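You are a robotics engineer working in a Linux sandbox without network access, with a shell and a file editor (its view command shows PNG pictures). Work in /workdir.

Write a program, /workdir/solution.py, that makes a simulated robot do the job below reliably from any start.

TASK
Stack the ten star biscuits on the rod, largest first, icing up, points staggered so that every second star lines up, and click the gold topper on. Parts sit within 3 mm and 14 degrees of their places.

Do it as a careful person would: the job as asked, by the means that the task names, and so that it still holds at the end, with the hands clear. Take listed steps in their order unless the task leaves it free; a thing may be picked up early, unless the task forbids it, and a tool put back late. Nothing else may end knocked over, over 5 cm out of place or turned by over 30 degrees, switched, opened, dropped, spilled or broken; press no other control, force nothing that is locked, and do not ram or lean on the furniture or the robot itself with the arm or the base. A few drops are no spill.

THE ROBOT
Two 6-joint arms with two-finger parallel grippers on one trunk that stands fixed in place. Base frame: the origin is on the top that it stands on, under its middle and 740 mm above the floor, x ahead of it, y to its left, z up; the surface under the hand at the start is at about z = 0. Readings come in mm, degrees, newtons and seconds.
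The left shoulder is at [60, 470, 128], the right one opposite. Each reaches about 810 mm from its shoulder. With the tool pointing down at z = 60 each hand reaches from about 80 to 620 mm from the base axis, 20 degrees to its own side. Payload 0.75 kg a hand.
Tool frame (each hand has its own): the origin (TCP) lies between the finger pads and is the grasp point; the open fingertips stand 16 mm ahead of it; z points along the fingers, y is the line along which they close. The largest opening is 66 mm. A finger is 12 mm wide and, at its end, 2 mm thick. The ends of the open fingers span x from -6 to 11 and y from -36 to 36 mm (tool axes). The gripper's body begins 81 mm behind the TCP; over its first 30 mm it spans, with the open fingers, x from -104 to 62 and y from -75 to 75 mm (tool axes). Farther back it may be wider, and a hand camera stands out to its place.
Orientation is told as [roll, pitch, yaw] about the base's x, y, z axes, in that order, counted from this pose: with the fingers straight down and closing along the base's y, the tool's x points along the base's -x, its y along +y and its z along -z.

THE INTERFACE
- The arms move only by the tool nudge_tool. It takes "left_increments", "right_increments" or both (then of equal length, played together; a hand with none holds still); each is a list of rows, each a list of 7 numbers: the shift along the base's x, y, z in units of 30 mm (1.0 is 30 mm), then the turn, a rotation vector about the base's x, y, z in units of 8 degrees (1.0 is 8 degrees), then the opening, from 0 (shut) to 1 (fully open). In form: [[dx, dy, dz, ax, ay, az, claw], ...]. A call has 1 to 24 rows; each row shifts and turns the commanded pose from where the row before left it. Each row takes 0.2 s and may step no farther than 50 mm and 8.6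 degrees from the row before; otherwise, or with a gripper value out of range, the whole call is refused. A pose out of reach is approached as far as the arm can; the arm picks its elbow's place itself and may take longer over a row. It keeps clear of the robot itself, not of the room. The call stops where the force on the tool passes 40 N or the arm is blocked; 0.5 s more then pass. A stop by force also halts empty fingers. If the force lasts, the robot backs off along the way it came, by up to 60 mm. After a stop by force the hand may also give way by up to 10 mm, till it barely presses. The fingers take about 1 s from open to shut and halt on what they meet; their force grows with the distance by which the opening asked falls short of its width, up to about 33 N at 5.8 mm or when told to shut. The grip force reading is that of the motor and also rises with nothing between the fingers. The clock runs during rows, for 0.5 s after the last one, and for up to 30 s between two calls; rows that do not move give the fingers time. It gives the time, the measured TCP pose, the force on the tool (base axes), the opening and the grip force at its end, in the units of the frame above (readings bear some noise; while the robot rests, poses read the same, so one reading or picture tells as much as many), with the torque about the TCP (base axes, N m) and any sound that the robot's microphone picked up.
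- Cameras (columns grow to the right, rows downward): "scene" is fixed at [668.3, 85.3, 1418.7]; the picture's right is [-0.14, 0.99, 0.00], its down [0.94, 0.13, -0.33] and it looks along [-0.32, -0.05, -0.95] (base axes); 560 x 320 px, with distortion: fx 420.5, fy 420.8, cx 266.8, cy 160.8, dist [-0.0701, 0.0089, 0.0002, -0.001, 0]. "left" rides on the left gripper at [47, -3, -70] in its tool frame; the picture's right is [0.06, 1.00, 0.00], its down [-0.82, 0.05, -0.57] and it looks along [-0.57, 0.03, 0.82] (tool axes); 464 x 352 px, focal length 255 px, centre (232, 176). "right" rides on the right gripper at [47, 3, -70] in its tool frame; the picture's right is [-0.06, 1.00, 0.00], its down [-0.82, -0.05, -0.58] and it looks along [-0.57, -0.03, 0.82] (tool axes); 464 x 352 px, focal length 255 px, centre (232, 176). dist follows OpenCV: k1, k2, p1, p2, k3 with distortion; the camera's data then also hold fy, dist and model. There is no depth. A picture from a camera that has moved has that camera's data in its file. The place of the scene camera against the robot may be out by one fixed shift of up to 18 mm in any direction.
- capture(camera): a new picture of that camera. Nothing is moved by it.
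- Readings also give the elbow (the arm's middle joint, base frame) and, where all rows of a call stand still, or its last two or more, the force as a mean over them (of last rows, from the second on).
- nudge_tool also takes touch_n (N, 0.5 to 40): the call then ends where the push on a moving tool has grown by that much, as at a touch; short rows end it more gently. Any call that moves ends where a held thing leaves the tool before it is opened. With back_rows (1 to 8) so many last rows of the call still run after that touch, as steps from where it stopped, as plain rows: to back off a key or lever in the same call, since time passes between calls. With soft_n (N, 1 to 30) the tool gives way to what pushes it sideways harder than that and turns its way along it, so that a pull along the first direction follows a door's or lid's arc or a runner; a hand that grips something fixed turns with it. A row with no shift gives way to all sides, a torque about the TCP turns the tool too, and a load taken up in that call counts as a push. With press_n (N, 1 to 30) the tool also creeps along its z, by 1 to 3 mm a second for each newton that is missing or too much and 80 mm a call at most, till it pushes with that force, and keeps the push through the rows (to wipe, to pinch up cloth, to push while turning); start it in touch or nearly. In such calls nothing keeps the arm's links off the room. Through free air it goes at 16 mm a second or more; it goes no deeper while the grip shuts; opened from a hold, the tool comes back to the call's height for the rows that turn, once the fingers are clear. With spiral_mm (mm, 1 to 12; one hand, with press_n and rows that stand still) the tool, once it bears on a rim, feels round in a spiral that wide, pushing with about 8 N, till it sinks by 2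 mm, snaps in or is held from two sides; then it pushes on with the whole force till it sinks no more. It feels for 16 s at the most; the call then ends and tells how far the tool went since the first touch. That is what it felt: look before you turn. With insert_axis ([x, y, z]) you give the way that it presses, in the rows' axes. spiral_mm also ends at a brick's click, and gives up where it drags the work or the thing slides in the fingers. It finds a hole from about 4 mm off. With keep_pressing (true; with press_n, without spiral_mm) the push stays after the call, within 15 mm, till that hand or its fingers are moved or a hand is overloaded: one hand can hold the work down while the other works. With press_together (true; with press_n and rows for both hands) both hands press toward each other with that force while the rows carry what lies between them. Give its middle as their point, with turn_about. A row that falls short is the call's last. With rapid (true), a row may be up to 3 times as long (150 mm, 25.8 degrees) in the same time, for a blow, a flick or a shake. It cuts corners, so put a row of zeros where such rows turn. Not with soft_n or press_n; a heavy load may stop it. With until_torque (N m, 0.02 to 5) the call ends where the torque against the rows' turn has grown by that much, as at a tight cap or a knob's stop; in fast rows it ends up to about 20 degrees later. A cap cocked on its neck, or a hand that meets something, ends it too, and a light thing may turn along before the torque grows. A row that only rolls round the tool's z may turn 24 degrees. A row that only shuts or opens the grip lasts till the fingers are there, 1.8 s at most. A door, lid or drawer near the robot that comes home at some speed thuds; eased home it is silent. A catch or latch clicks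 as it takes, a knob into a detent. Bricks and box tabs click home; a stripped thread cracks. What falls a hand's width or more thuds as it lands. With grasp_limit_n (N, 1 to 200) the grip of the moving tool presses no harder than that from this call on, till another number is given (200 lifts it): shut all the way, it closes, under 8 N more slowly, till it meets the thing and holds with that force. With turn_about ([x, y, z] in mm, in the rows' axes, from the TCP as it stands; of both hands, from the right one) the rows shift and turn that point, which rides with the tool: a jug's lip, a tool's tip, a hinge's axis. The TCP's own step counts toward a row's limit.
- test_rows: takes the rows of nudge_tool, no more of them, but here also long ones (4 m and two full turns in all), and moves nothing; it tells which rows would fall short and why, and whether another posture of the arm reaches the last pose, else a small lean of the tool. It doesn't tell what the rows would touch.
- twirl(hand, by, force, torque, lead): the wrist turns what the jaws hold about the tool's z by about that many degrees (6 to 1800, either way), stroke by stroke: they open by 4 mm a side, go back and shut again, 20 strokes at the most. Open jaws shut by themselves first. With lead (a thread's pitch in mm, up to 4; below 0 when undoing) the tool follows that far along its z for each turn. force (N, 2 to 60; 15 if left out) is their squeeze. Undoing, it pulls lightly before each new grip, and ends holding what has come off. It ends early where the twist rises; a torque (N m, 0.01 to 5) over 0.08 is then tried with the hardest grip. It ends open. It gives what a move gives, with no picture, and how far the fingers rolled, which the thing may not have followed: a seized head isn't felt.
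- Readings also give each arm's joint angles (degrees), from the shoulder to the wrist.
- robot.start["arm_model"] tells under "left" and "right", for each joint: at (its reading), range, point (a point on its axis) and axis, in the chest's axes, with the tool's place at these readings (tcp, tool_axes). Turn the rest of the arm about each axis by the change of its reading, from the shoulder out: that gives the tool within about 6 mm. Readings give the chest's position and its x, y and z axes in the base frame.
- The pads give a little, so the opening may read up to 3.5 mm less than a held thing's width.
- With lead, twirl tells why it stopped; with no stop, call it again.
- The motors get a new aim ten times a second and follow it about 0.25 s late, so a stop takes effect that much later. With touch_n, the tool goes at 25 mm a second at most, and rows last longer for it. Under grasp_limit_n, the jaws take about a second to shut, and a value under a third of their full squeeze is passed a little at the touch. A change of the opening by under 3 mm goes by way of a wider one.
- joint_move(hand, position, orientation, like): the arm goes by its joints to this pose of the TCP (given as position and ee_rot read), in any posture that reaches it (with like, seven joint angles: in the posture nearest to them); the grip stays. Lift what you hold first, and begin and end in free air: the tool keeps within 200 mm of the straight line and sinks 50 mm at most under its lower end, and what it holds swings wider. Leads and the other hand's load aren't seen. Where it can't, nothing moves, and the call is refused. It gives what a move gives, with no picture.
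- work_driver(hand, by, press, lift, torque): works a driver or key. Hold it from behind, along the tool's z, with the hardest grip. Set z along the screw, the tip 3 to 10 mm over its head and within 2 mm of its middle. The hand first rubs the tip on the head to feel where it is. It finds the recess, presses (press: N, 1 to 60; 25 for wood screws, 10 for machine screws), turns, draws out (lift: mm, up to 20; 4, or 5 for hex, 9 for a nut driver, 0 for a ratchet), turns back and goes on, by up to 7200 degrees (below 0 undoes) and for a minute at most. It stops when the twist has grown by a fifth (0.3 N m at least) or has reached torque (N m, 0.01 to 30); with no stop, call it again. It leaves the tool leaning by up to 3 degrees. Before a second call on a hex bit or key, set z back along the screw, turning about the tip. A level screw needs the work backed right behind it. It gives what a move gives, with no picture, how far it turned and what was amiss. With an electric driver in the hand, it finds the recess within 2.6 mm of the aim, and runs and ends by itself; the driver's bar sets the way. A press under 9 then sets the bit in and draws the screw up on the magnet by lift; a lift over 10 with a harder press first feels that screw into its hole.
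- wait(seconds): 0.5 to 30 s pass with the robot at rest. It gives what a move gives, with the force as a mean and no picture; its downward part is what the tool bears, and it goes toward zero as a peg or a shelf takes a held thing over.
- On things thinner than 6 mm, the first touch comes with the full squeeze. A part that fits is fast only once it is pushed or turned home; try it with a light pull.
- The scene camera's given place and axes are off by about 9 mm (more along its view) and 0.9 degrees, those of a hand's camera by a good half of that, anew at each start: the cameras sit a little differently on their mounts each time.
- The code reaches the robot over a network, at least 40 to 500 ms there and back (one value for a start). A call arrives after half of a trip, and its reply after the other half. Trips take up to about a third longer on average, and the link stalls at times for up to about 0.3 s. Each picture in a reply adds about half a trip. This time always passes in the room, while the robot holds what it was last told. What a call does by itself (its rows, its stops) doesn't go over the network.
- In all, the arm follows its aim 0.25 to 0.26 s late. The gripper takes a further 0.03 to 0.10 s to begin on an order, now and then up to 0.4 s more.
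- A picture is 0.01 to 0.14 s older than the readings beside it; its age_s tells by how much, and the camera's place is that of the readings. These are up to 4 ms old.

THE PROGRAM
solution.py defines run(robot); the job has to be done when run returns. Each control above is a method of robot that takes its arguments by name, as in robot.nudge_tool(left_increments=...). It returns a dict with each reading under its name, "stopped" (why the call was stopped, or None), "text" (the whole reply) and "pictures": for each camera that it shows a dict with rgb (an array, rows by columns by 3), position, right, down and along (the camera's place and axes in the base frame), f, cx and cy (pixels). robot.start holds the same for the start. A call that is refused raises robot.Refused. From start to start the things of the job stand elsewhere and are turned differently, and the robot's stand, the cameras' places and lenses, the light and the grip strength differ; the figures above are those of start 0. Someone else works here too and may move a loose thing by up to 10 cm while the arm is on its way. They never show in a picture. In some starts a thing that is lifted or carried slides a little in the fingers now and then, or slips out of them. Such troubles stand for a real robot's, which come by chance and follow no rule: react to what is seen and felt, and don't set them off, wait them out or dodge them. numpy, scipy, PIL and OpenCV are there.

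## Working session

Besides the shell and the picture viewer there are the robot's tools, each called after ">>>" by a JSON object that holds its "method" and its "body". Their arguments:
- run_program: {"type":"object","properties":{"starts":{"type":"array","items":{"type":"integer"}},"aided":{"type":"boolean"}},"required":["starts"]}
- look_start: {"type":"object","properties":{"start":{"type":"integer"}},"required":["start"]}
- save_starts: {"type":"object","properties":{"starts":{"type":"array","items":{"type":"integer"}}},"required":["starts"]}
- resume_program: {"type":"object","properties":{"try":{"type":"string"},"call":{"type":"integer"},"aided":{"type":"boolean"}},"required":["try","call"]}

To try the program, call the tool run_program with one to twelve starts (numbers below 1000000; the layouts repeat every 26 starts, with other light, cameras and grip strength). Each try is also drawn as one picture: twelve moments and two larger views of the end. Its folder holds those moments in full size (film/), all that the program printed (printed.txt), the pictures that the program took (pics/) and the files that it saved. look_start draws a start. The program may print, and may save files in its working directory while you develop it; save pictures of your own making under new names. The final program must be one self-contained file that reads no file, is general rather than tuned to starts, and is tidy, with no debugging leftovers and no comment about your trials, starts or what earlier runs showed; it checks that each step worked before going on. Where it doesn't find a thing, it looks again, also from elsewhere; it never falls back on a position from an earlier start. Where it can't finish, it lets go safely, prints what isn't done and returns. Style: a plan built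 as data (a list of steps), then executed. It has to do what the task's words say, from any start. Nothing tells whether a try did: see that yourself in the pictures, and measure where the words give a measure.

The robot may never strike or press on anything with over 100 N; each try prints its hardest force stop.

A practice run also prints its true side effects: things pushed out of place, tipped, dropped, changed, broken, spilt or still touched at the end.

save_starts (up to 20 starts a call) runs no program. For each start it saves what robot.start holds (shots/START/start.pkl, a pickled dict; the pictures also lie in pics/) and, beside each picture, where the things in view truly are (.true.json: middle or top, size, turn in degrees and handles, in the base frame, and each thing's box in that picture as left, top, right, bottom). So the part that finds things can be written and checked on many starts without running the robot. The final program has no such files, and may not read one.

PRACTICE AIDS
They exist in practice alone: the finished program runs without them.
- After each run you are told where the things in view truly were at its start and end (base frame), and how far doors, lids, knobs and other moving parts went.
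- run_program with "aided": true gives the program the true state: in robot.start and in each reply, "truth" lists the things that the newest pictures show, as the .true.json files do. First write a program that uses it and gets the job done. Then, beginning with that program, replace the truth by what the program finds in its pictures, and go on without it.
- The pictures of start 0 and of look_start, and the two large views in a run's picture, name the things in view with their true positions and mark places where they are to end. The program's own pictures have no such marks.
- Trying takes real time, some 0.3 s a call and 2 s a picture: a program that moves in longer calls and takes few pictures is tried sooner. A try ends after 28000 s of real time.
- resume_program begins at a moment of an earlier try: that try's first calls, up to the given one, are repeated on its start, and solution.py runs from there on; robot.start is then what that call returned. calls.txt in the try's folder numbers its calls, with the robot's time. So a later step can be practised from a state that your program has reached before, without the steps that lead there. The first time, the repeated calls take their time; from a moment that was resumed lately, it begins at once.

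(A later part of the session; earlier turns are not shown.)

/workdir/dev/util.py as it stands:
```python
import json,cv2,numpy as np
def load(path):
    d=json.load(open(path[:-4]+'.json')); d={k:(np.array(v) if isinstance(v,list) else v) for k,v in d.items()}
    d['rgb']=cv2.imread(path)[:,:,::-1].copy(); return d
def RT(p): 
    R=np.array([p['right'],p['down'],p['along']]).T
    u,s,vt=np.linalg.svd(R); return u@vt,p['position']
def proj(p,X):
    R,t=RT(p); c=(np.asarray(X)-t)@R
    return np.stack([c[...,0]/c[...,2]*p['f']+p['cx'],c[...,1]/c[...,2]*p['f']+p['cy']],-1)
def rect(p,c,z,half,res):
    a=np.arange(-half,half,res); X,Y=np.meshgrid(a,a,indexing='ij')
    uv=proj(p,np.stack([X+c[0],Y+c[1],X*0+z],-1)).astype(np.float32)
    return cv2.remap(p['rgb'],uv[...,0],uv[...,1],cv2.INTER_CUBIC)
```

View /workdir/tmp/a.png

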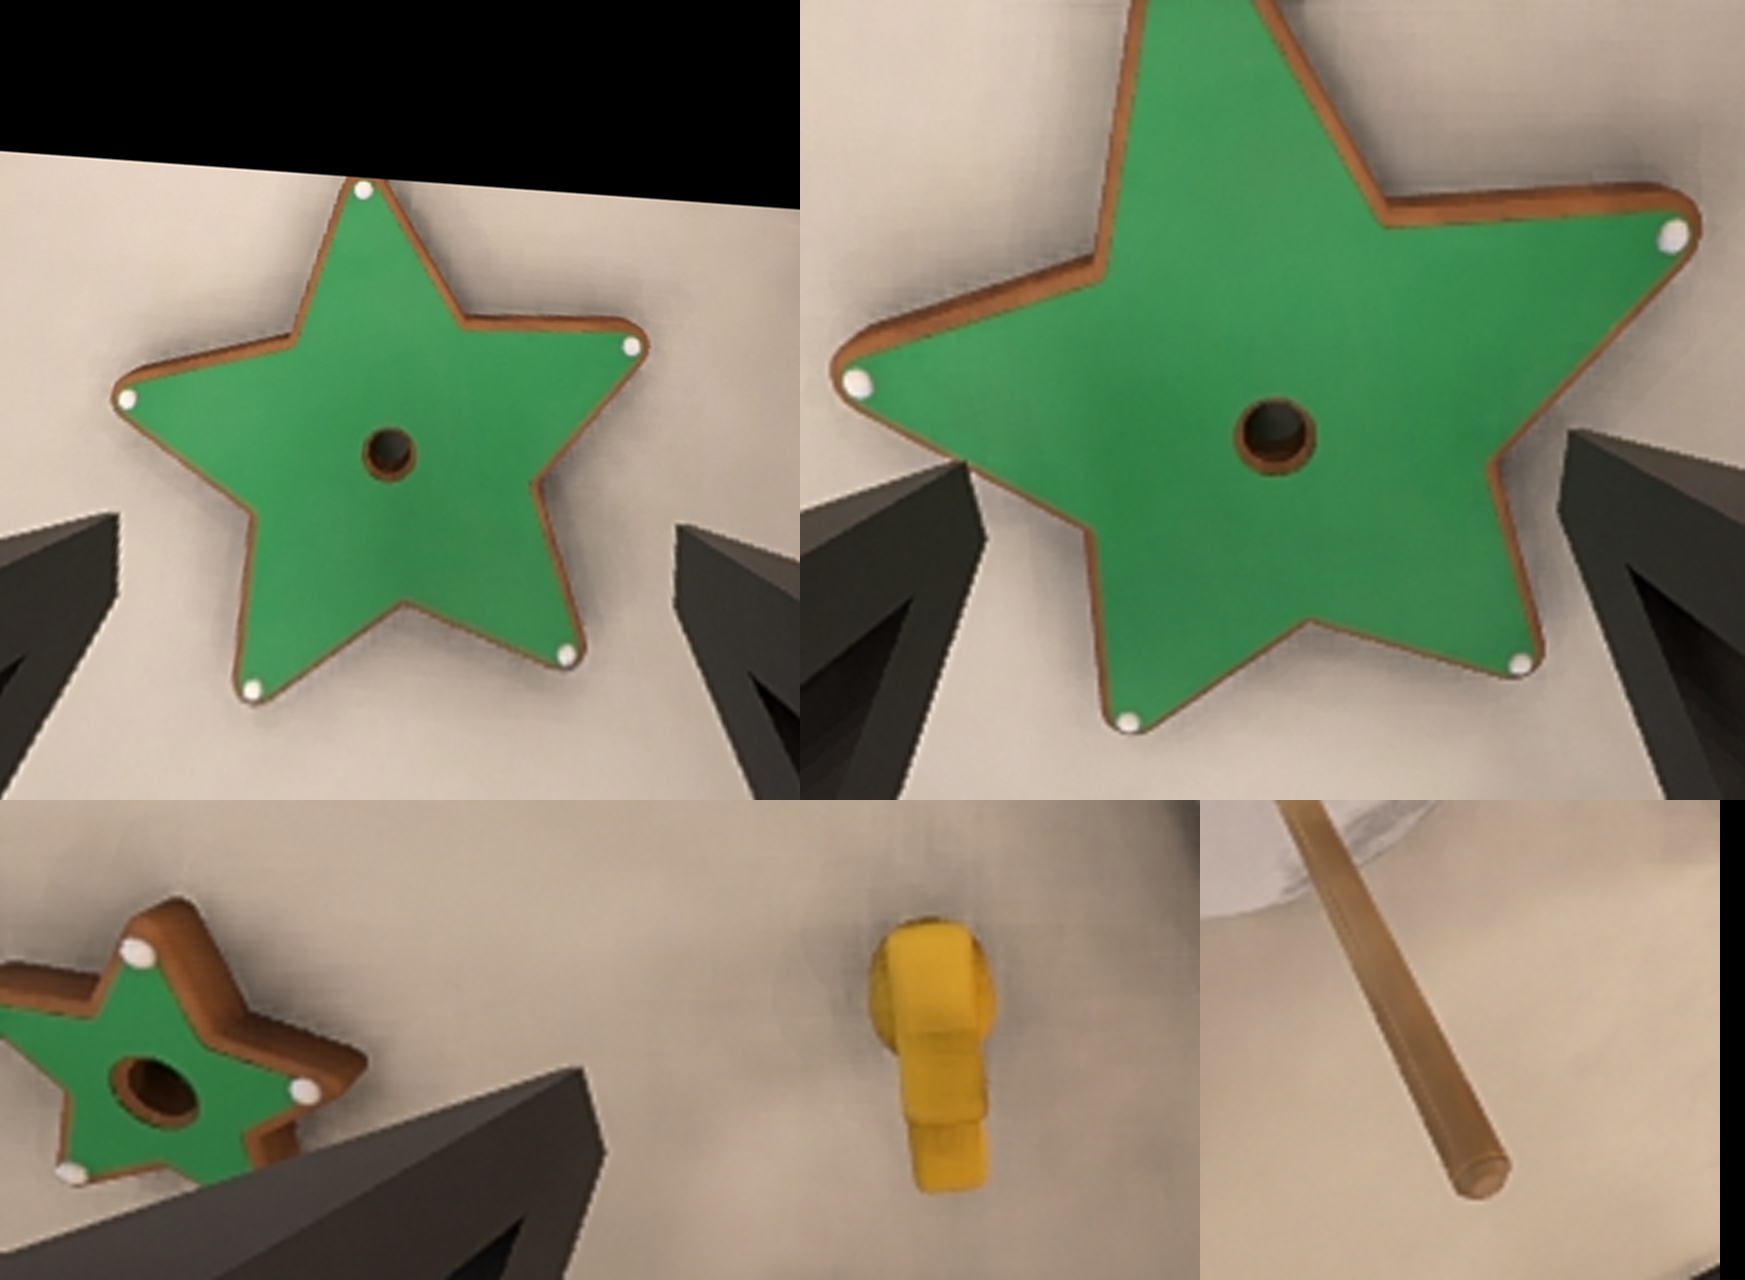

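```bash
cd /workdir; cat > dev/ex.py <<'E'
import numpy as np, pickle
from scipy.spatial.transform import Rotation as Rot
R0=np.diag([-1.,1,-1])
def ori(r,p,y): return Rot.from_euler('xyz',[r,p,y],degrees=True).as_matrix()@R0
class Ex:
    def __init__(s,robot):
        s.robot=robot; s.r=robot.start; s.log=[dict(kind='start',r=robot.start)]
        s.cmd={h:[np.array(s.r[h+'_position']),ori(*s.r[h+'_ee_rot'])] for h in('left','right')}
        s.claw={'left':1.,'right':1.}
    def go(s,h,p=None,R=None,claw=None,step=35,still=0,tag='',**kw):
        p0,Q=s.cmd[h]; p=p0 if p is None else np.array(p,float); R=Q if R is None else R
        if claw is not None: s.claw[h]=claw
        d=p-p0; w=Rot.from_matrix(R@Q.T).as_rotvec(degrees=True)
        n=int(max(np.linalg.norm(d)/step,np.linalg.norm(w)/8))+1
        rows=[list(d/30/n)+list(w/8/n)+[s.claw[h]]]*n+[[0]*6+[s.claw[h]]]*still
        for i in range(0,len(rows),24):
            s.r=s.robot.nudge_tool(**{h+'_increments':rows[i:i+24]},**kw)
        s.cmd[h]=[p,R]
        s.log.append(dict(kind='go',h=h,p=p,R=R,r=s.r,tag=tag))
        if s.r['stopped']: print('STOP',s.r['stopped'])
        return s.r
    def pic(s,c,tag=''):
        r=s.robot.capture(camera=c); s.log.append(dict(kind='pic',c=c,pic=r['pictures'][c],r=s.r,truth=r.get('truth'),tag=tag)); return r['pictures'][c]
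    def save(s): pickle.dump(s.log,open('log.pkl','wb'))
E
cat > solution.py <<'E'
import sys; sys.path.insert(0,'/workdir/dev')
from ex import *
def run(robot):
    e=Ex(robot)
    e.go('left',[330,300,250],ori(0,0,0))
    P=np.array([400,-190,130.])
    e.go('right',P,ori(0,0,0),still=3); e.pic('right')
    for ax in range(3):
        for k in list(range(2,16,2))+list(range(12,-16,-2))+list(range(-12,2,2)):
            p=P.copy(); p[ax]+=k
            r=e.go('right',p,tag=f'ax{ax}')
            print(ax,k,np.round(np.array(r['right_position'])-P,1),r['right_ee_rot'],r['right_joint angles'],r['right_wrist_force'])
            if k%4==2: e.pic('right',tag=f'ax{ax}')
    for p,o in [([400,-190,200],(0,0,0)),([300,-190,160],(0,0,0)),([400,-300,100],(0,0,0)),([400,-300,100],(0,0,45)),([400,-300,100],(0,0,90)),([460,-300,100],(0,0,135)),([400,-300,100],(0,0,45)),([400,-300,100],(0,0,-45)),([400,-200,100],(0,0,-90)),([400,-100,100],(0,0,0)),([400,-100,100],(0,-15,0)),([450,-100,100],(0,15,0)),([400,-100,100],(15,0,0)),([400,-100,100],(-15,0,0)),([330,0,200],(0,0,0)),([330,50,200],(0,0,60)),([330,50,100],(0,0,60))]:
        r=e.go('right',p,ori(*o),still=2); e.pic('right',tag='big')
    e.go('right',[330,-200,200],ori(0,0,0))
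    for c in (0.75,0.5,0.25,0,1):
        e.go('right',claw=c,still=5); e.pic('right',tag='claw')
    for p,o in [([330,250,160],(0,0,0)),([330,330,160],(0,0,0)),([330,100,160],(0,0,0)),([330,100,100],(0,0,0)),([400,-50,120],(0,0,0)),([400,-50,120],(0,0,-60))]:
        r=e.go('left',p,ori(*o),still=2); e.pic('left',tag='big')
    e.save()
E
```

```text
(no output)
```

>>> {"method": "run_program", "body": {"starts": [0]}}

```text
start 0: the program ran to its end; ended at 143 s after 186 calls; force stops 0; side effects: none; picture: runs/005_start0/film.png
truly, at the start (base frame, mm): biscuit tree stand middle [200.0, -87.0, 77.0], turned -86.0 degrees; iced star biscuit middle [484.0, -401.0, 6.0], turned 91.0 degrees; iced star biscuit middle [317.0, 77.0, 6.0], turned 42.0 degrees; iced star biscuit middle [341.0, 425.0, 6.0], turned -68.0 degrees; iced star biscuit middle [461.0, -251.0, 6.0], turned 82.0 degrees; iced star biscuit middle [315.0, 236.0, 6.0], turned -167.0 degrees; iced star biscuit middle [342.0, -280.0, 6.0], turned 93.0 degrees; iced star biscuit middle [522.0, -59.0, 6.0], turned 62.0 degrees; iced star biscuit middle [344.0, -176.0, 6.0], turned 177.0 degrees; iced star biscuit middle [419.0, -45.0, 6.0], turned -62.0 degrees; iced star biscuit middle [458.0, -142.0, 6.0], turned 166.0 degrees; star topper middle [305.0, -42.0, 23.0], turned 88.0 degrees
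truly, at the end (base frame, mm): biscuit tree stand middle [200.0, -87.0, 77.0], turned -86.0 degrees; iced star biscuit middle [484.0, -401.0, 6.0], turned 91.0 degrees; iced star biscuit middle [317.0, 77.0, 6.0], turned 42.0 degrees; iced star biscuit middle [341.0, 425.0, 6.0], turned -68.0 degrees; iced star biscuit middle [461.0, -251.0, 6.0], turned 82.0 degrees; iced star biscuit middle [315.0, 236.0, 6.0], turned -167.0 degrees; iced star biscuit middle [342.0, -280.0, 6.0], turned 93.0 degrees; iced star biscuit middle [522.0, -59.0, 6.0], turned 62.0 degrees; iced star biscuit middle [344.0, -176.0, 6.0], turned 177.0 degrees; iced star biscuit middle [419.0, -45.0, 6.0], turned -62.0 degrees; iced star biscuit middle [458.0, -142.0, 6.0], turned 166.0 degrees; star topper middle [305.0, -42.0, 23.0], turned 88.0 degrees
, 0.0, 85.4, 0.3, 78.0, 39.2] [-8.1, -8.1, -5.4]
2 8 [-2.1 -3.1  6.3] [0.0, 0.4, -0.1] [39.2, 17.0, 0.0, 84.9, 0.3, 78.5, 39.3] [-8.0, -7.2, -4.3]
2 10 [-2.2 -3.3  7.1] [-0.1, 0.5, -0.1] [39.2, 17.0, 0.0, 84.7, 0.3, 78.8, 39.3] [-7.5, -6.4, -5.4]
2 12 [-2.4 -3.4  8. ] [-0.2, 0.6, -0.1] [39.2, 17.0, 0.0, 84.6, 0.3, 79.1, 39.3] [-7.4, -5.7, -5.1]
2 14 [-1.9 -3.  10.4] [-0.1, 0.5, -0.1] [39.2, 17.0, 0.0, 84.1, 0.3, 79.5, 39.3] [-7.6, -6.7, -4.8]
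2 12 [-1.8 -2.9 10.6] [-0.1, 0.5, -0.1] [39.2, 17.0, 0.0, 84.0, 0.3, 79.5, 39.3] [-1.5, -2.3, -1.0]
2 10 [-1.  -2.3 10.7] [0.1, 0.3, -0.1] [39.2, 17.0, 0.0, 84.0, 0.3, 79.2, 39.3] [0.9, -0.8, 1.7]
2 8 [-0.3 -1.3 10.6] [0.3, 0.0, -0.1] [39.2, 17.0, 0.0, 84.1, 0.3, 78.8, 39.3] [6.2, 5.6, 3.7]
2 6 [ 0.  -1.3  9.1] [0.3, -0.1, -0.1] [39.2, 17.0, 0.0, 84.3, 0.3, 78.5, 39.3] [5.0, 3.7, 4.2]
2 4 [-0.6 -1.8  6.6] [0.3, 0.0, -0.1] [39.2, 17.0, 0.0, 84.8, 0.3, 78.0, 39.3] [4.4, 3.3, 4.3]
2 2 [-0.5 -1.7  5.4] [0.4, -0.1, -0.1] [39.2, 17.0, 0.0, 85.0, 0.3, 77.7, 39.3] [4.4, 5.3, 4.6]
2 0 [-0.3 -1.5  4.3] [0.4, -0.2, -0.1] [39.2, 17.0, 0.0, 85.3, 0.3, 77.4, 39.3] [4.2, 3.7, 5.7]
2 -2 [ 0.  -1.3  3.6] [0.5, -0.3, -0.1] [39.2, 17.0, 0.0, 85.4, 0.3, 77.1, 39.3] [3.8, 2.5, 4.5]
2 -4 [-0.1 -1.2  2.4] [0.6, -0.4, -0.1] [39.3, 17.0, 0.0, 85.6, 0.3, 76.7, 39.3] [3.0, 1.9, 4.6]
2 -6 [-0.4 -1.5 -0.3] [0.6, -0.3, -0.1] [39.3, 17.0, 0.0, 86.1, 0.3, 76.3, 39.3] [3.5, 1.6, 4.5]
2 -8 [-0.5 -1.3 -1.4] [0.6, -0.4, -0.1] [39.3, 17.0, 0.0, 86.3, 0.3, 76.0, 39.3] [3.2, 0.9, 5.8]
2 -10 [-0.5 -1.3 -2.7] [0.7, -0.5, -0.1] [39.3, 17.1, 0.0, 86.5, 0.3, 75.7, 39.3] [2.7, 2.4, 5.2]
2 -12 [-0.3 -0.9 -4.2] [0.7, -0.5, -0.1] [39.3, 17.2, 0.0, 86.6, 0.3, 75.4, 39.3] [2.6, 1.0, 5.2]
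2 -14 [-0.8 -1.4 -6.8] [0.7, -0.5, -0.1] [39.3, 17.2, 0.0, 87.1, 0.3, 74.9, 39.3] [2.8, 1.8, 5.9]
2 -12 [-0.9 -1.5 -7.1] [0.6, -0.4, -0.1] [39.3, 17.2, 0.0, 87.1, 0.3, 74.9, 39.3] [-1.3, -1.7, 1.5]
2 -10 [-2.  -2.3 -7.4] [0.4, -0.2, -0.1] [39.3, 17.2, 0.0, 87.1, 0.3, 75.3, 39.3] [-6.9, -6.5, -2.1]
2 -8 [-2.6 -2.8 -7.2] [0.2, 0.1, -0.1] [39.3, 17.3, 0.0, 87.1, 0.3, 75.6, 39.3] [-9.9, -7.5, -3.5]
2 -6 [-2.9 -2.7 -6.1] [0.2, 0.2, -0.1] [39.3, 17.3, 0.0, 86.9, 0.3, 75.9, 39.3] [-10.4, -7.3, -4.7]
2 -4 [-3.  -3.2 -5.3] [0.0, 0.3, -0.1] [39.3, 17.3, 0.0, 86.7, 0.3, 76.3, 39.3] [-9.4, -7.9, -3.9]
2 -2 [-2.8 -3.2 -3.7] [0.0, 0.4, -0.1] [39.3, 17.3, 0.0, 86.4, 0.3, 76.7, 39.3] [-7.8, -6.6, -5.3]
2 0 [-2.5 -2.7 -2. ] [0.0, 0.4, -0.1] [39.3, 17.3, 0.0, 86.0, 0.3, 77.0, 39.3] [-8.1, -7.0, -4.6]
```

```bash
cd /workdir; cat > dev/kin.py <<'E'
import numpy as np
from scipy.spatial.transform import Rotation as Rot
R0=np.diag([-1.,1,-1])
def ori(r,p,y): return Rot.from_euler('xyz',[r,p,y],degrees=True).as_matrix()@R0
J=[0,1,3,4,5,6]
class Kin:
    def __init__(s,start,h):
        m=start['arm_model'][h]; c=np.array(start['chest position']); 
        s.q0=np.array(m['at'])[J]; s.pt=np.array(m['point'])[J]+[0,0,128]; s.ax=np.array(m['axis'])[J]; s.ax/=np.linalg.norm(s.ax,axis=1)[:,None]
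        s.p0=np.array(m['tcp'])+[0,0,128]; s.R0=Rot.from_matrix(np.array(m['tool_axes']).T).as_matrix(); s.rng=np.array(m['range'])[J]
    def fk(s,q,full=False):
        R=np.eye(3); t=np.zeros(3); A=[];P=[]
        for i in range(6):
            A.append(R@s.ax[i]); P.append(R@s.pt[i]+t)
            Ri=Rot.from_rotvec(s.ax[i]*np.radians(q[i]-s.q0[i])).as_matrix()
            t=R@(s.pt[i]-Ri@s.pt[i])+t; R=R@Ri
        p=R@s.p0+t
        if full: return p,R@s.R0,np.array(A),np.array(P)
        return p,R@s.R0
    def jac(s,q):
        p,R,A,P=s.fk(q,True); return np.vstack([np.cross(A,p-P).T*np.pi/180,A.T])
    def ik(s,p,R,q):
        q=np.array(q,float)
        for _ in range(20):
            a,Q=s.fk(q); e=np.r_[p-a,Rot.from_matrix(R@Q.T).as_rotvec(degrees=True)]
            if np.abs(e).max()<1e-4: break
            dq=np.linalg.solve(s.jac(q),e); q+=dq*min(1,20/np.abs(dq).max())
        return q
E
cat > tmp/t.py <<'E'
import sys,pickle; sys.path.insert(0,'dev')
from kin import *
np.set_printoptions(precision=2,suppress=True,linewidth=200)
L=pickle.load(open('runs/005_start0/log.pkl','rb'))
K={h:Kin(L[0]['r'],h) for h in('left','right')}
prev=None
for i,e in enumerate(L):
    if e['kind']!='go' : continue
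    h=e['h']; r=e['r']; q=np.array(r[h+'_joint angles'])[J]; k=K[h]
    qm=k.ik(np.array(r[h+'_position']),ori(*r[h+'_ee_rot']),q); qc=k.ik(e['p'],e['R'],q)
    Jm=k.jac(q); tau=(Jm[:3].T*180/np.pi/1000)@r[h+'_wrist_force']+Jm[3:].T@r[h+'_moment']
    if e['tag']=='ax1' or e['tag']=='' and i>100: print(e['tag'],e['p'],'dqc',qc-prev if prev is not None else 0,'lag',qc-q,'tau',tau)
    prev=qc
E
python3 tmp/t.py
```

```text
ax1 [ 400. -188.  130.] dqc [ 0.2   0.24 -0.37  0.    0.12  0.2 ] lag [ 0.17  1.02 -1.12 -0.17  0.34  0.01] tau [-0.15  1.59  5.08 -0.13  2.79  0.01]
ax1 [ 400. -186.  130.] dqc [ 0.2   0.24 -0.37  0.    0.12  0.2 ] lag [ 0.27  1.16 -1.19 -0.17  0.36  0.21] tau [ 0.09  1.57  5.21 -0.05  2.89 -0.08]
ax1 [ 400. -184.  130.] dqc [ 0.2   0.25 -0.37  0.    0.13  0.2 ] lag [ 0.27  1.11 -1.26 -0.17  0.39  0.2 ] tau [-0.41  1.47  4.81 -0.28  2.66 -0.04]
ax1 [ 400. -182.  130.] dqc [ 0.2   0.25 -0.38  0.    0.13  0.2 ] lag [ 0.26  1.16 -1.24 -0.17  0.42  0.2 ] tau [-0.46  1.39  4.88 -0.27  2.8   0.01]
ax1 [ 400. -180.  130.] dqc [ 0.2   0.25 -0.38  0.    0.13  0.2 ] lag [ 0.36  1.01 -1.12 -0.17  0.35  0.2 ] tau [-0.37  0.99  4.18 -0.22  2.47 -0.01]
ax1 [ 400. -178.  130.] dqc [ 0.19  0.25 -0.38  0.    0.13  0.19] lag [ 0.35  1.06 -1.2  -0.17  0.38  0.19] tau [-0.56  1.48  5.   -0.29  2.82 -0.06]
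ax1 [ 400. -176.  130.] dqc [ 0.19  0.25 -0.39  0.    0.13  0.19] lag [ 0.35  1.11 -1.19 -0.17  0.31  0.18] tau [-0.3   1.6   5.01 -0.18  2.77 -0.07]
ax1 [ 400. -178.  130.] dqc [-0.19 -0.25  0.39 -0.   -0.13 -0.19] lag [ 0.15  0.86 -0.7  -0.17  0.18 -0.01] tau [ 0.11 -0.02  1.05  0.07  0.74 -0.  ]
ax1 [ 400. -180.  130.] dqc [-0.19 -0.25  0.38 -0.   -0.13 -0.19] lag [-0.04  0.61 -0.42 -0.17  0.05 -0.2 ] tau [-0.37 -1.36 -2.23 -0.16 -0.94  0.04]
ax1 [ 400. -182.  130.] dqc [-0.2  -0.25  0.38 -0.   -0.13 -0.2 ] lag [-0.04  0.36 -0.14 -0.17 -0.08 -0.2 ] tau [ 0.22 -1.46 -2.89  0.13 -1.24  0.05]
ax1 [ 400. -184.  130.] dqc [-0.2  -0.25  0.38 -0.   -0.13 -0.2 ] lag [-0.03  0.11 -0.16 -0.17 -0.01 -0.2 ] tau [ 0.33 -1.34 -3.35  0.15 -1.67  0.03]
ax1 [ 400. -186.  130.] dqc [-0.2  -0.25  0.37 -0.   -0.13 -0.2 ] lag [-0.03 -0.14 -0.09 -0.17 -0.04 -0.19] tau [ 0.15 -1.16 -3.55  0.06 -2.    0.01]
ax1 [ 400. -188.  130.] dqc [-0.2  -0.24  0.37 -0.   -0.12 -0.2 ] lag [ 0.07 -0.38 -0.02 -0.17 -0.16 -0.09] tau [ 0.47 -1.21 -4.04  0.17 -2.2  -0.02]
ax1 [ 400. -190.  130.] dqc [-0.2  -0.24  0.37 -0.   -0.12 -0.2 ] lag [-0.03 -0.62 -0.06 -0.17 -0.09 -0.19] tau [ 0.23 -0.85 -4.33  0.13 -2.59  0.03]
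ax1 [ 400. -192.  130.] dqc [-0.2  -0.24  0.36 -0.   -0.12 -0.2 ] lag [-0.13 -0.86  0.01 -0.17 -0.11 -0.3 ] tau [ 0.02 -1.17 -4.53 -0.   -2.67  0.05]
ax1 [ 400. -194.  130.] dqc [-0.2  -0.24  0.36 -0.   -0.12 -0.2 ] lag [-0.04 -1.    0.07 -0.17 -0.23 -0.2 ] tau [ 0.44 -0.52 -4.43  0.19 -2.84  0.04]
ax1 [ 400. -196.  130.] dqc [-0.2  -0.24  0.36 -0.   -0.12 -0.2 ] lag [-0.04 -0.94 -0.18 -0.17 -0.15 -0.2 ] tau [ 0.11 -0.11 -4.5  -0.01 -3.06  0.01]
ax1 [ 400. -198.  130.] dqc [-0.2  -0.24  0.35 -0.   -0.12 -0.2 ] lag [ 0.06 -0.98 -0.22 -0.17 -0.06 -0.21] tau [ 0.24 -0.62 -4.94  0.08 -3.14  0.03]
ax1 [ 400. -200.  130.] dqc [-0.21 -0.23  0.35 -0.   -0.11 -0.21] lag [ 0.05 -1.01 -0.18 -0.17 -0.18 -0.21] tau [ 0.41  0.09 -4.43  0.16 -3.09  0.06]
ax1 [ 400. -202.  130.] dqc [-0.21 -0.23  0.35 -0.   -0.11 -0.21] lag [-0.06 -1.05 -0.03 -0.17 -0.19 -0.22] tau [ 0.48 -0.86 -5.04  0.18 -3.11 -0.01]
ax1 [ 400. -204.  130.] dqc [-0.21 -0.23  0.34 -0.   -0.11 -0.21] lag [ 0.03 -0.98 -0.19 -0.17 -0.1  -0.13] tau [ 0.47 -0.4  -4.83  0.16 -3.15 -0.01]
ax1 [ 400. -202.  130.] dqc [ 0.21  0.23 -0.34  0.    0.11  0.21] lag [ 0.24 -0.75 -0.53 -0.17  0.01  0.08] tau [ 0.18  1.   -1.56  0.04 -1.66 -0.03]
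ax1 [ 400. -200.  130.] dqc [ 0.21  0.23 -0.35  0.    0.11  0.21] lag [ 0.35 -0.51 -0.88 -0.17  0.12  0.29] tau [-0.61  2.54  2.79 -0.34  0.6  -0.04]
ax1 [ 400. -198.  130.] dqc [ 0.21  0.23 -0.35  0.    0.11  0.21] lag [ 0.36 -0.28 -1.12 -0.17  0.24  0.19] tau [-0.53  2.34  2.78 -0.29  0.77 -0.01]
ax1 [ 400. -196.  130.] dqc [ 0.2   0.24 -0.35  0.    0.12  0.2 ] lag [ 0.36  0.06 -1.18 -0.17  0.25  0.2 ] tau [-0.19  2.3   3.35 -0.12  1.12 -0.03]
ax1 [ 400. -194.  130.] dqc [ 0.2   0.24 -0.36  0.    0.12  0.2 ] lag [ 0.36  0.3  -1.03 -0.27  0.27  0.3 ] tau [-0.08  2.22  3.88 -0.07  1.57 -0.04]
ax1 [ 400. -192.  130.] dqc [ 0.2   0.24 -0.36  0.    0.12  0.2 ] lag [ 0.37  0.54 -1.19 -0.27  0.29  0.2 ] tau [-0.01  1.96  3.99 -0.08  1.78 -0.02]
ax1 [ 400. -190.  130.] dqc [ 0.2   0.24 -0.36  0.    0.12  0.2 ] lag [ 0.37  0.78 -1.06 -0.27  0.21  0.31] tau [-0.14  1.63  4.25 -0.12  2.12 -0.05]
 [ 400. -190.  200.] dqc [  0.    -1.56 -11.16  -0.    12.72   0.01] lag [ 0.17 -1.09 -0.71 -0.27  0.14  0.11] tau [ 0.19  2.93  2.27  0.11  0.   -0.01]
 [ 300. -190.  160.] dqc [  9.93 -12.99  25.42   0.01 -12.44   9.92] lag [ 0.19 -0.67  0.11 -0.17 -0.41  0.03] tau [-0.12 -0.43 -4.41  0.07 -2.51  0.04]
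 [ 400. -300.  100.] dqc [-22.83   5.43   4.9   -0.01 -10.32 -22.84] lag [ 0.06  1.26 -0.39 -0.38 -0.53 -0.01] tau [ 0.42 -0.03  1.87  0.1   1.48 -0.01]
 [ 400. -300.  100.] dqc [  0.     0.01  -0.01  -0.04   0.   -44.98] lag [ 0.56  0.77 -0.3  -1.22 -0.83  1.01] tau [0.22 0.46 2.71 0.06 1.73 0.  ]
 [ 400. -300.  100.] dqc [  0.01   0.    -0.    -0.03  -0.02 -44.98] lag [ 0.67  0.27  0.39 -1.05 -2.05  0.83] tau [ 0.18  0.4   2.94  0.15  1.91 -0.  ]
 [ 460. -300.  100.] dqc [ -3.53   9.59 -13.93   0.     4.3  -48.54] lag [ 0.04 -0.54  1.27 -0.44 -2.95  0.09] tau [0.17 1.24 4.79 0.19 2.69 0.04]
 [ 400. -300.  100.] dqc [ 3.53 -9.59 13.93  0.03 -4.28 93.52] lag [ 0.86 -1.13  0.5  -1.22 -1.23  1.51] tau [-0.37 -0.04 -4.05 -0.13 -2.51 -0.02]
 [ 400. -300.  100.] dqc [ 0.   -0.02  0.02  0.07 -0.03 89.97] lag [ 0.06 -0.35 -0.38  0.25  0.04  0.19] tau [-0.26 -0.25 -3.41 -0.01 -1.93  0.02]
 [ 400. -200.  100.] dqc [ 11.9    9.5  -13.8   -0.01   4.25  56.9 ] lag [-0.44  0.55 -0.38  1.34 -0.91 -0.91] tau [-0.55  1.24  4.7  -0.2   2.58 -0.04]
 [ 400. -100.  100.] dqc [  8.96  13.38 -21.64  -0.01   8.32 -81.04] lag [ 0.22  1.03 -1.61  0.03  0.81 -0.25] tau [-0.42  1.42  4.25 -0.18  2.69  0.06]
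 [ 400. -100.  100.] dqc [  4.65  -6.49  12.14 -12.97 -14.44   9.17] lag [ 0.37 -1.06 -0.77 -0.54  0.57  0.52] tau [ 0.03 -0.98 -5.37 -0.37 -3.44  0.02]
 [ 450. -100.  100.] dqc [-12.12  29.53 -52.86  23.08  43.46 -14.3 ] lag [-0.05  1.77 -3.53  0.14  1.73  0.02] tau [-0.29 -1.68 -1.56 -0.05 -0.77  0.05]
 [ 400. -100.  100.] dqc [  3.16 -30.16  53.89   2.04 -44.92  -3.6 ] lag [ 0.21 -1.09 -0.84  0.08  0.41 -0.18] tau [-1.   -0.32 -4.81 -0.08 -3.27 -0.05]
 [ 400. -100.  100.] dqc [  8.01  16.91 -29.06 -21.58  33.68  12.17] lag [ 0.22  1.41 -2.2  -0.2   1.09  0.18] tau [-0.94  2.86  5.91  0.21  3.86 -0.06]
 [330.   0. 200.] dqc [  9.    10.36 -40.51   9.44  18.47   9.31] lag [ 0.22  1.57 -3.    0.35  1.46  0.29] tau [-0.05  0.49  1.28 -0.07  1.81 -0.04]
 [330.  50. 200.] dqc [  2.42   0.55   2.4   -0.04  -2.94 -57.14] lag [  2.55   1.82   0.     0.2   -1.68 -53.95] tau [-0.34 -0.03  1.   -0.22  1.83  0.08]
 [330.  50. 100.] dqc [  0.01   2.06  13.12  -0.   -15.17  -0.45] lag [  2.26  11.68 -24.78   0.1   11.65 -54.5 ] tau [-0.29 -1.92 -6.41 -0.02 -5.17  0.02]
 [ 330. -200.  200.] dqc [-17.56 -49.71  61.97   0.03 -12.27  42.43] lag [  4.7    5.16  -6.71   0.83   0.98 -50.96] tau [ 0.23 -0.19 -3.91  0.19 -2.83  0.  ]
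 [ 330. -200.  200.] dqc [-0. -0.  0.  0. -0. -0.] lag [  4.9    5.46  -7.31   0.83   0.98 -51.06] tau [ 0.26 -0.09 -3.71  0.01 -2.26 -0.07]
 [ 330. -200.  200.] dqc [-0. -0.  0. -0. -0.  0.] lag [  5.     5.56  -7.31   0.83   0.98 -51.26] tau [ 0.07  0.34 -2.33 -0.05 -1.8  -0.04]
 [ 330. -200.  200.] dqc [-0. -0.  0.  0. -0. -0.] lag [  5.     5.66  -7.41   0.83   0.98 -51.26] tau [ 0.32  0.53 -2.39  0.12 -1.93  0.03]
 [ 330. -200.  200.] dqc [0. 0. 0. 0. 0. 0.] lag [  5.     5.66  -7.41   0.83   0.98 -51.26] tau [ 0.35  0.7  -1.36  0.17 -1.36  0.02]
 [ 330. -200.  200.] dqc [ 0.  0. -0. -0.  0.  0.] lag [  5.     5.76  -7.41   0.83   0.98 -51.26] tau [ 0.17  0.29 -2.26  0.08 -1.51  0.07]
 [330. 250. 160.] dqc [-5.83 -5.06 13.99 -0.   -8.93 -5.83] lag [ 0.37  1.5   0.28 -0.57 -0.55  0.51] tau [-0.44 -1.53 -1.55 -0.17  0.09  0.  ]
 [330. 330. 160.] dqc [-11.77  -8.1    9.07  -0.01  -0.97 -11.77] lag [ 0.2  -0.3   0.65 -0.58 -0.92  0.34] tau [ 0.08 -0.32 -4.25 -0.01 -2.38  0.01]
 [330. 100. 160.] dqc [ 26.48  28.91 -37.57   0.02   8.64  26.48] lag [ 0.28  1.21 -1.11 -0.16  0.42  0.32] tau [-0.57  1.2   4.66 -0.19  2.86  0.  ]
 [330. 100. 100.] dqc [  0.     2.27   8.14   0.   -10.41  -0.01] lag [ 0.18  1.28 -0.27 -0.16  0.01  0.21] tau [-0.15 -2.34 -1.87 -0.01 -0.08 -0.04]
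 [400. -50. 120.] dqc [  2.94  36.18 -66.33  -0.    30.14   2.95] lag [ 0.81  0.77  0.   -0.16 -0.65  0.87] tau [ 0.02  1.08  2.18  0.1   2.8  -0.06]
 [400. -50. 120.] dqc [  0.     1.04  -2.1   -0.03   1.09 -60.01] lag [ 0.91  0.81  0.   -1.19 -1.16  0.36] tau [0.43 0.05 1.02 0.17 1.77 0.02]
```

```bash
cd /workdir; cat > dev/ba.py <<'E'
import sys,pickle,json; sys.path.insert(0,'/workdir/dev')
from kin import *
from util import *
from scipy.optimize import least_squares
from scipy.sparse import lil_matrix
from scipy import ndimage as ndi
np.set_printoptions(precision=2,suppress=True,linewidth=200)
def blobs(rgb):
    f=rgb.astype(np.float32); g=f[...,1]-.4*f[...,0]-.6*f[...,2]
    m=((g>22)&(f[...,1]>f[...,0]+8)).astype(np.uint8)
    n,lab,st,_=cv2.connectedComponentsWithStats(m); out=[]
    for i in range(1,n):
        if st[i,4]<100: continue
        b=lab==i; core=cv2.erode(b.astype(np.uint8),np.ones((3,3)))>0
        near=cv2.dilate(b.astype(np.uint8),np.ones((5,5)))>0
        w=cv2.GaussianBlur(core.astype(np.float32),(0,0),4); lv=cv2.GaussianBlur(g*core,(0,0),4)/(w+1e-6)
        d=g-lv/2; pts=[]
        ok=near&(w>1e-3)
        y,x=np.nonzero((d[:,:-1]*d[:,1:]<0)&ok[:,:-1]&ok[:,1:]); pts.append(np.c_[x+d[y,x]/(d[y,x]-d[y,x+1]),y])
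        y,x=np.nonzero((d[:-1]*d[1:]<0)&ok[:-1]&ok[1:]); pts.append(np.c_[x,y+d[y,x]/(d[y,x]-d[y+1,x])])
        out.append(dict(pts=np.vstack(pts),area=st[i,4],c=np.array(ndi.center_of_mass(b))[::-1]))
    return out
OFF=0.5
def back(R,t,f,uv,z):
    d=np.c_[(uv[:,0]+OFF-232)/f,(uv[:,1]+OFF-176)/f,np.ones(len(uv))]@R.T
    s=(z-t[2])/d[:,2]; return t[:2]+d[:,:2]*s[:,None],s
def sres(xy,c,yaw,rn,al,h):
    d=xy-c; rho=np.hypot(*d.T); a=np.abs((np.arctan2(d[:,1],d[:,0])-yaw+np.pi/5)%(2*np.pi/5)-np.pi/5)
    x,y=rho*np.cos(a)-rn*np.cos(np.pi/5),rho*np.sin(a)-rn*np.sin(np.pi/5)
    e=x*np.sin(al)+y*np.cos(al); along=x*np.cos(al)-y*np.sin(al)
    hole=rho<(h+rn)/2
    return np.where(hole,rho-h,e),hole,along
E
cat > tmp/t.py <<'E'
import sys; sys.path.insert(0,'dev')
from ba import *
L=pickle.load(open('runs/005_start0/log.pkl','rb'))
T=[t for t in json.load(open('shots/0/pics/000_scene.true.json'))['things'] if 'iced' in t['name']]
S=np.array([t['centre'][:2]+[np.radians(t['yaw']+90)] for t in T])
pics=[e for e in L if e['kind']=='pic']
Rs=65-40/9*np.arange(10)
# inspect yaw convention
p=pics[0]['pic']; R,t=RT(p)
for b in blobs(p['rgb']):
    xy,_=back(R,t,p['f'],b['pts'],12); c=xy.mean(0); k=np.argmin(np.hypot(*(S[:,:2]-c).T)); d=xy-c; z=d[:,0]+1j*d[:,1]
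    print(k,c,S[k,:2],np.degrees(np.angle((z**5).sum())/5)%72,T[k]['yaw']%72,np.abs(z).max())
E
python3 tmp/t.py
```

```text
5 [ 365.96 -279.51] [ 342. -280.] 34.44911483434291 21.0 33.50192360132413
7 [ 362.46 -175.23] [ 344. -176.] 26.822748144671195 33.0 20.61837445087595
8 [409.35 -50.35] [419. -45.] 33.43737763511503 10.0 18.897879692363393
3 [ 470.47 -239.67] [ 461. -251.] 31.454463109332607 10.0 43.87558530382453
9 [ 456.53 -137.13] [ 458. -142.] 45.97782433000152 22.0 15.097025089782923
0 [ 460.28 -389.57] [ 484. -401.] 20.098525673302667 19.0 12.817023113965563
0 [ 529.91 -368.72] [ 484. -401.] 67.094406392034 19.0 16.772087304391203
```

```bash
cd /workdir; cat > tmp/t.py <<'E'
import sys; sys.path.insert(0,'dev')
from ba import *
L=pickle.load(open('runs/005_start0/log.pkl','rb'))
T=[t for t in json.load(open('shots/0/pics/000_scene.true.json'))['things'] if 'iced' in t['name']]
S=np.array([t['centre'][:2]+[np.radians(t['yaw']+90)] for t in T],float)
pics=[e for e in L if e['kind']=='pic']
Rs=65-40/9*np.arange(10); G=np.c_[Rs/2-1.7,np.full(10,np.radians(26.3)),np.full(10,5.8)]
obs=[];cams=[]
for e in pics:
    p=e['pic']; R,t=RT(p); o=[]
    dark=cv2.dilate((cv2.GaussianBlur(p['rgb'].max(2),(0,0),1)<75).astype(np.uint8),np.ones((1,1)))
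    n,lab,st,_=cv2.connectedComponentsWithStats(dark); dark=cv2.dilate((np.isin(lab,[i for i in range(1,n) if st[i,4]>3000])).astype(np.uint8),np.ones((7,7)))
    for b in blobs(p['rgb']):
        pts=b['pts']; keep=dark[pts[:,1].round().astype(int),pts[:,0].round().astype(int)]==0
        if keep.mean()<.7 or b['area']<250: continue
        pts=pts[keep]; pts=pts[::max(1,len(pts)//120)]
        xy,_=back(R,t,p['f'],pts,12); c=xy.mean(0); k=np.argmin(np.hypot(*(S[:,:2]-c).T))
        best=None
        for y0 in np.radians([0,24,48]):
            r=least_squares(lambda v:sres(xy,v[:2],v[2],G[k,0]*v[3],G[k,1],G[k,2]*v[3])[0],[*c,y0,1],loss='soft_l1',f_scale=.5)
            if best is None or r.cost<best.cost: best=r
        if best.cost/len(pts)<.35 and .8<best.x[3]<1.2 and np.hypot(*(best.x[:2]-S[k,:2]))<45: o.append((k,pts,best.x))
    obs.append(o); cams.append((R,t,p['f']))
for k in range(10):
    ys=np.array([x[2] for o in obs for kk,_,x in o if kk==k])
    if len(ys): S[k,2]=np.angle(np.exp(5j*ys).sum())/5; print(k,len(ys),np.degrees(S[k,2])%72,(T[k]['yaw']+90)%72)
pickle.dump((obs,cams,S,G),open('tmp/obs.pkl','wb')); print([len(o) for o in obs])
E
time python3 tmp/t.py
```

```text
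0 4 40.86386341649984 37.0
1 5 63.21904512520251 60.0
2 2 24.208671205648304 22.0
3 54 32.155883880352754 28.0
4 3 67.94196646134388 67.0
5 53 42.99815652372928 39.0
6 13 11.931567069460506 8.0
7 9 54.67255659282426 51.0
8 53 33.15142603701225 28.0
9 38 44.6704646443993 40.0
[4, 4, 4, 2, 3, 3, 4, 3, 3, 4, 4, 4, 5, 4, 4, 4, 4, 4, 4, 4, 4, 4, 3, 3, 3, 2, 3, 3, 3, 3, 3, 3, 4, 4, 4, 4, 4, 4, 4, 3, 3, 3, 3, 4, 3, 2, 4, 3, 3, 4, 2, 3, 3, 3, 2, 3, 4, 4, 4, 3, 3, 3, 3, 3, 3, 2, 2, 2, 1, 2, 4]
real	0m29.602s
user	0m28.016s
sys	0m0.771s
```

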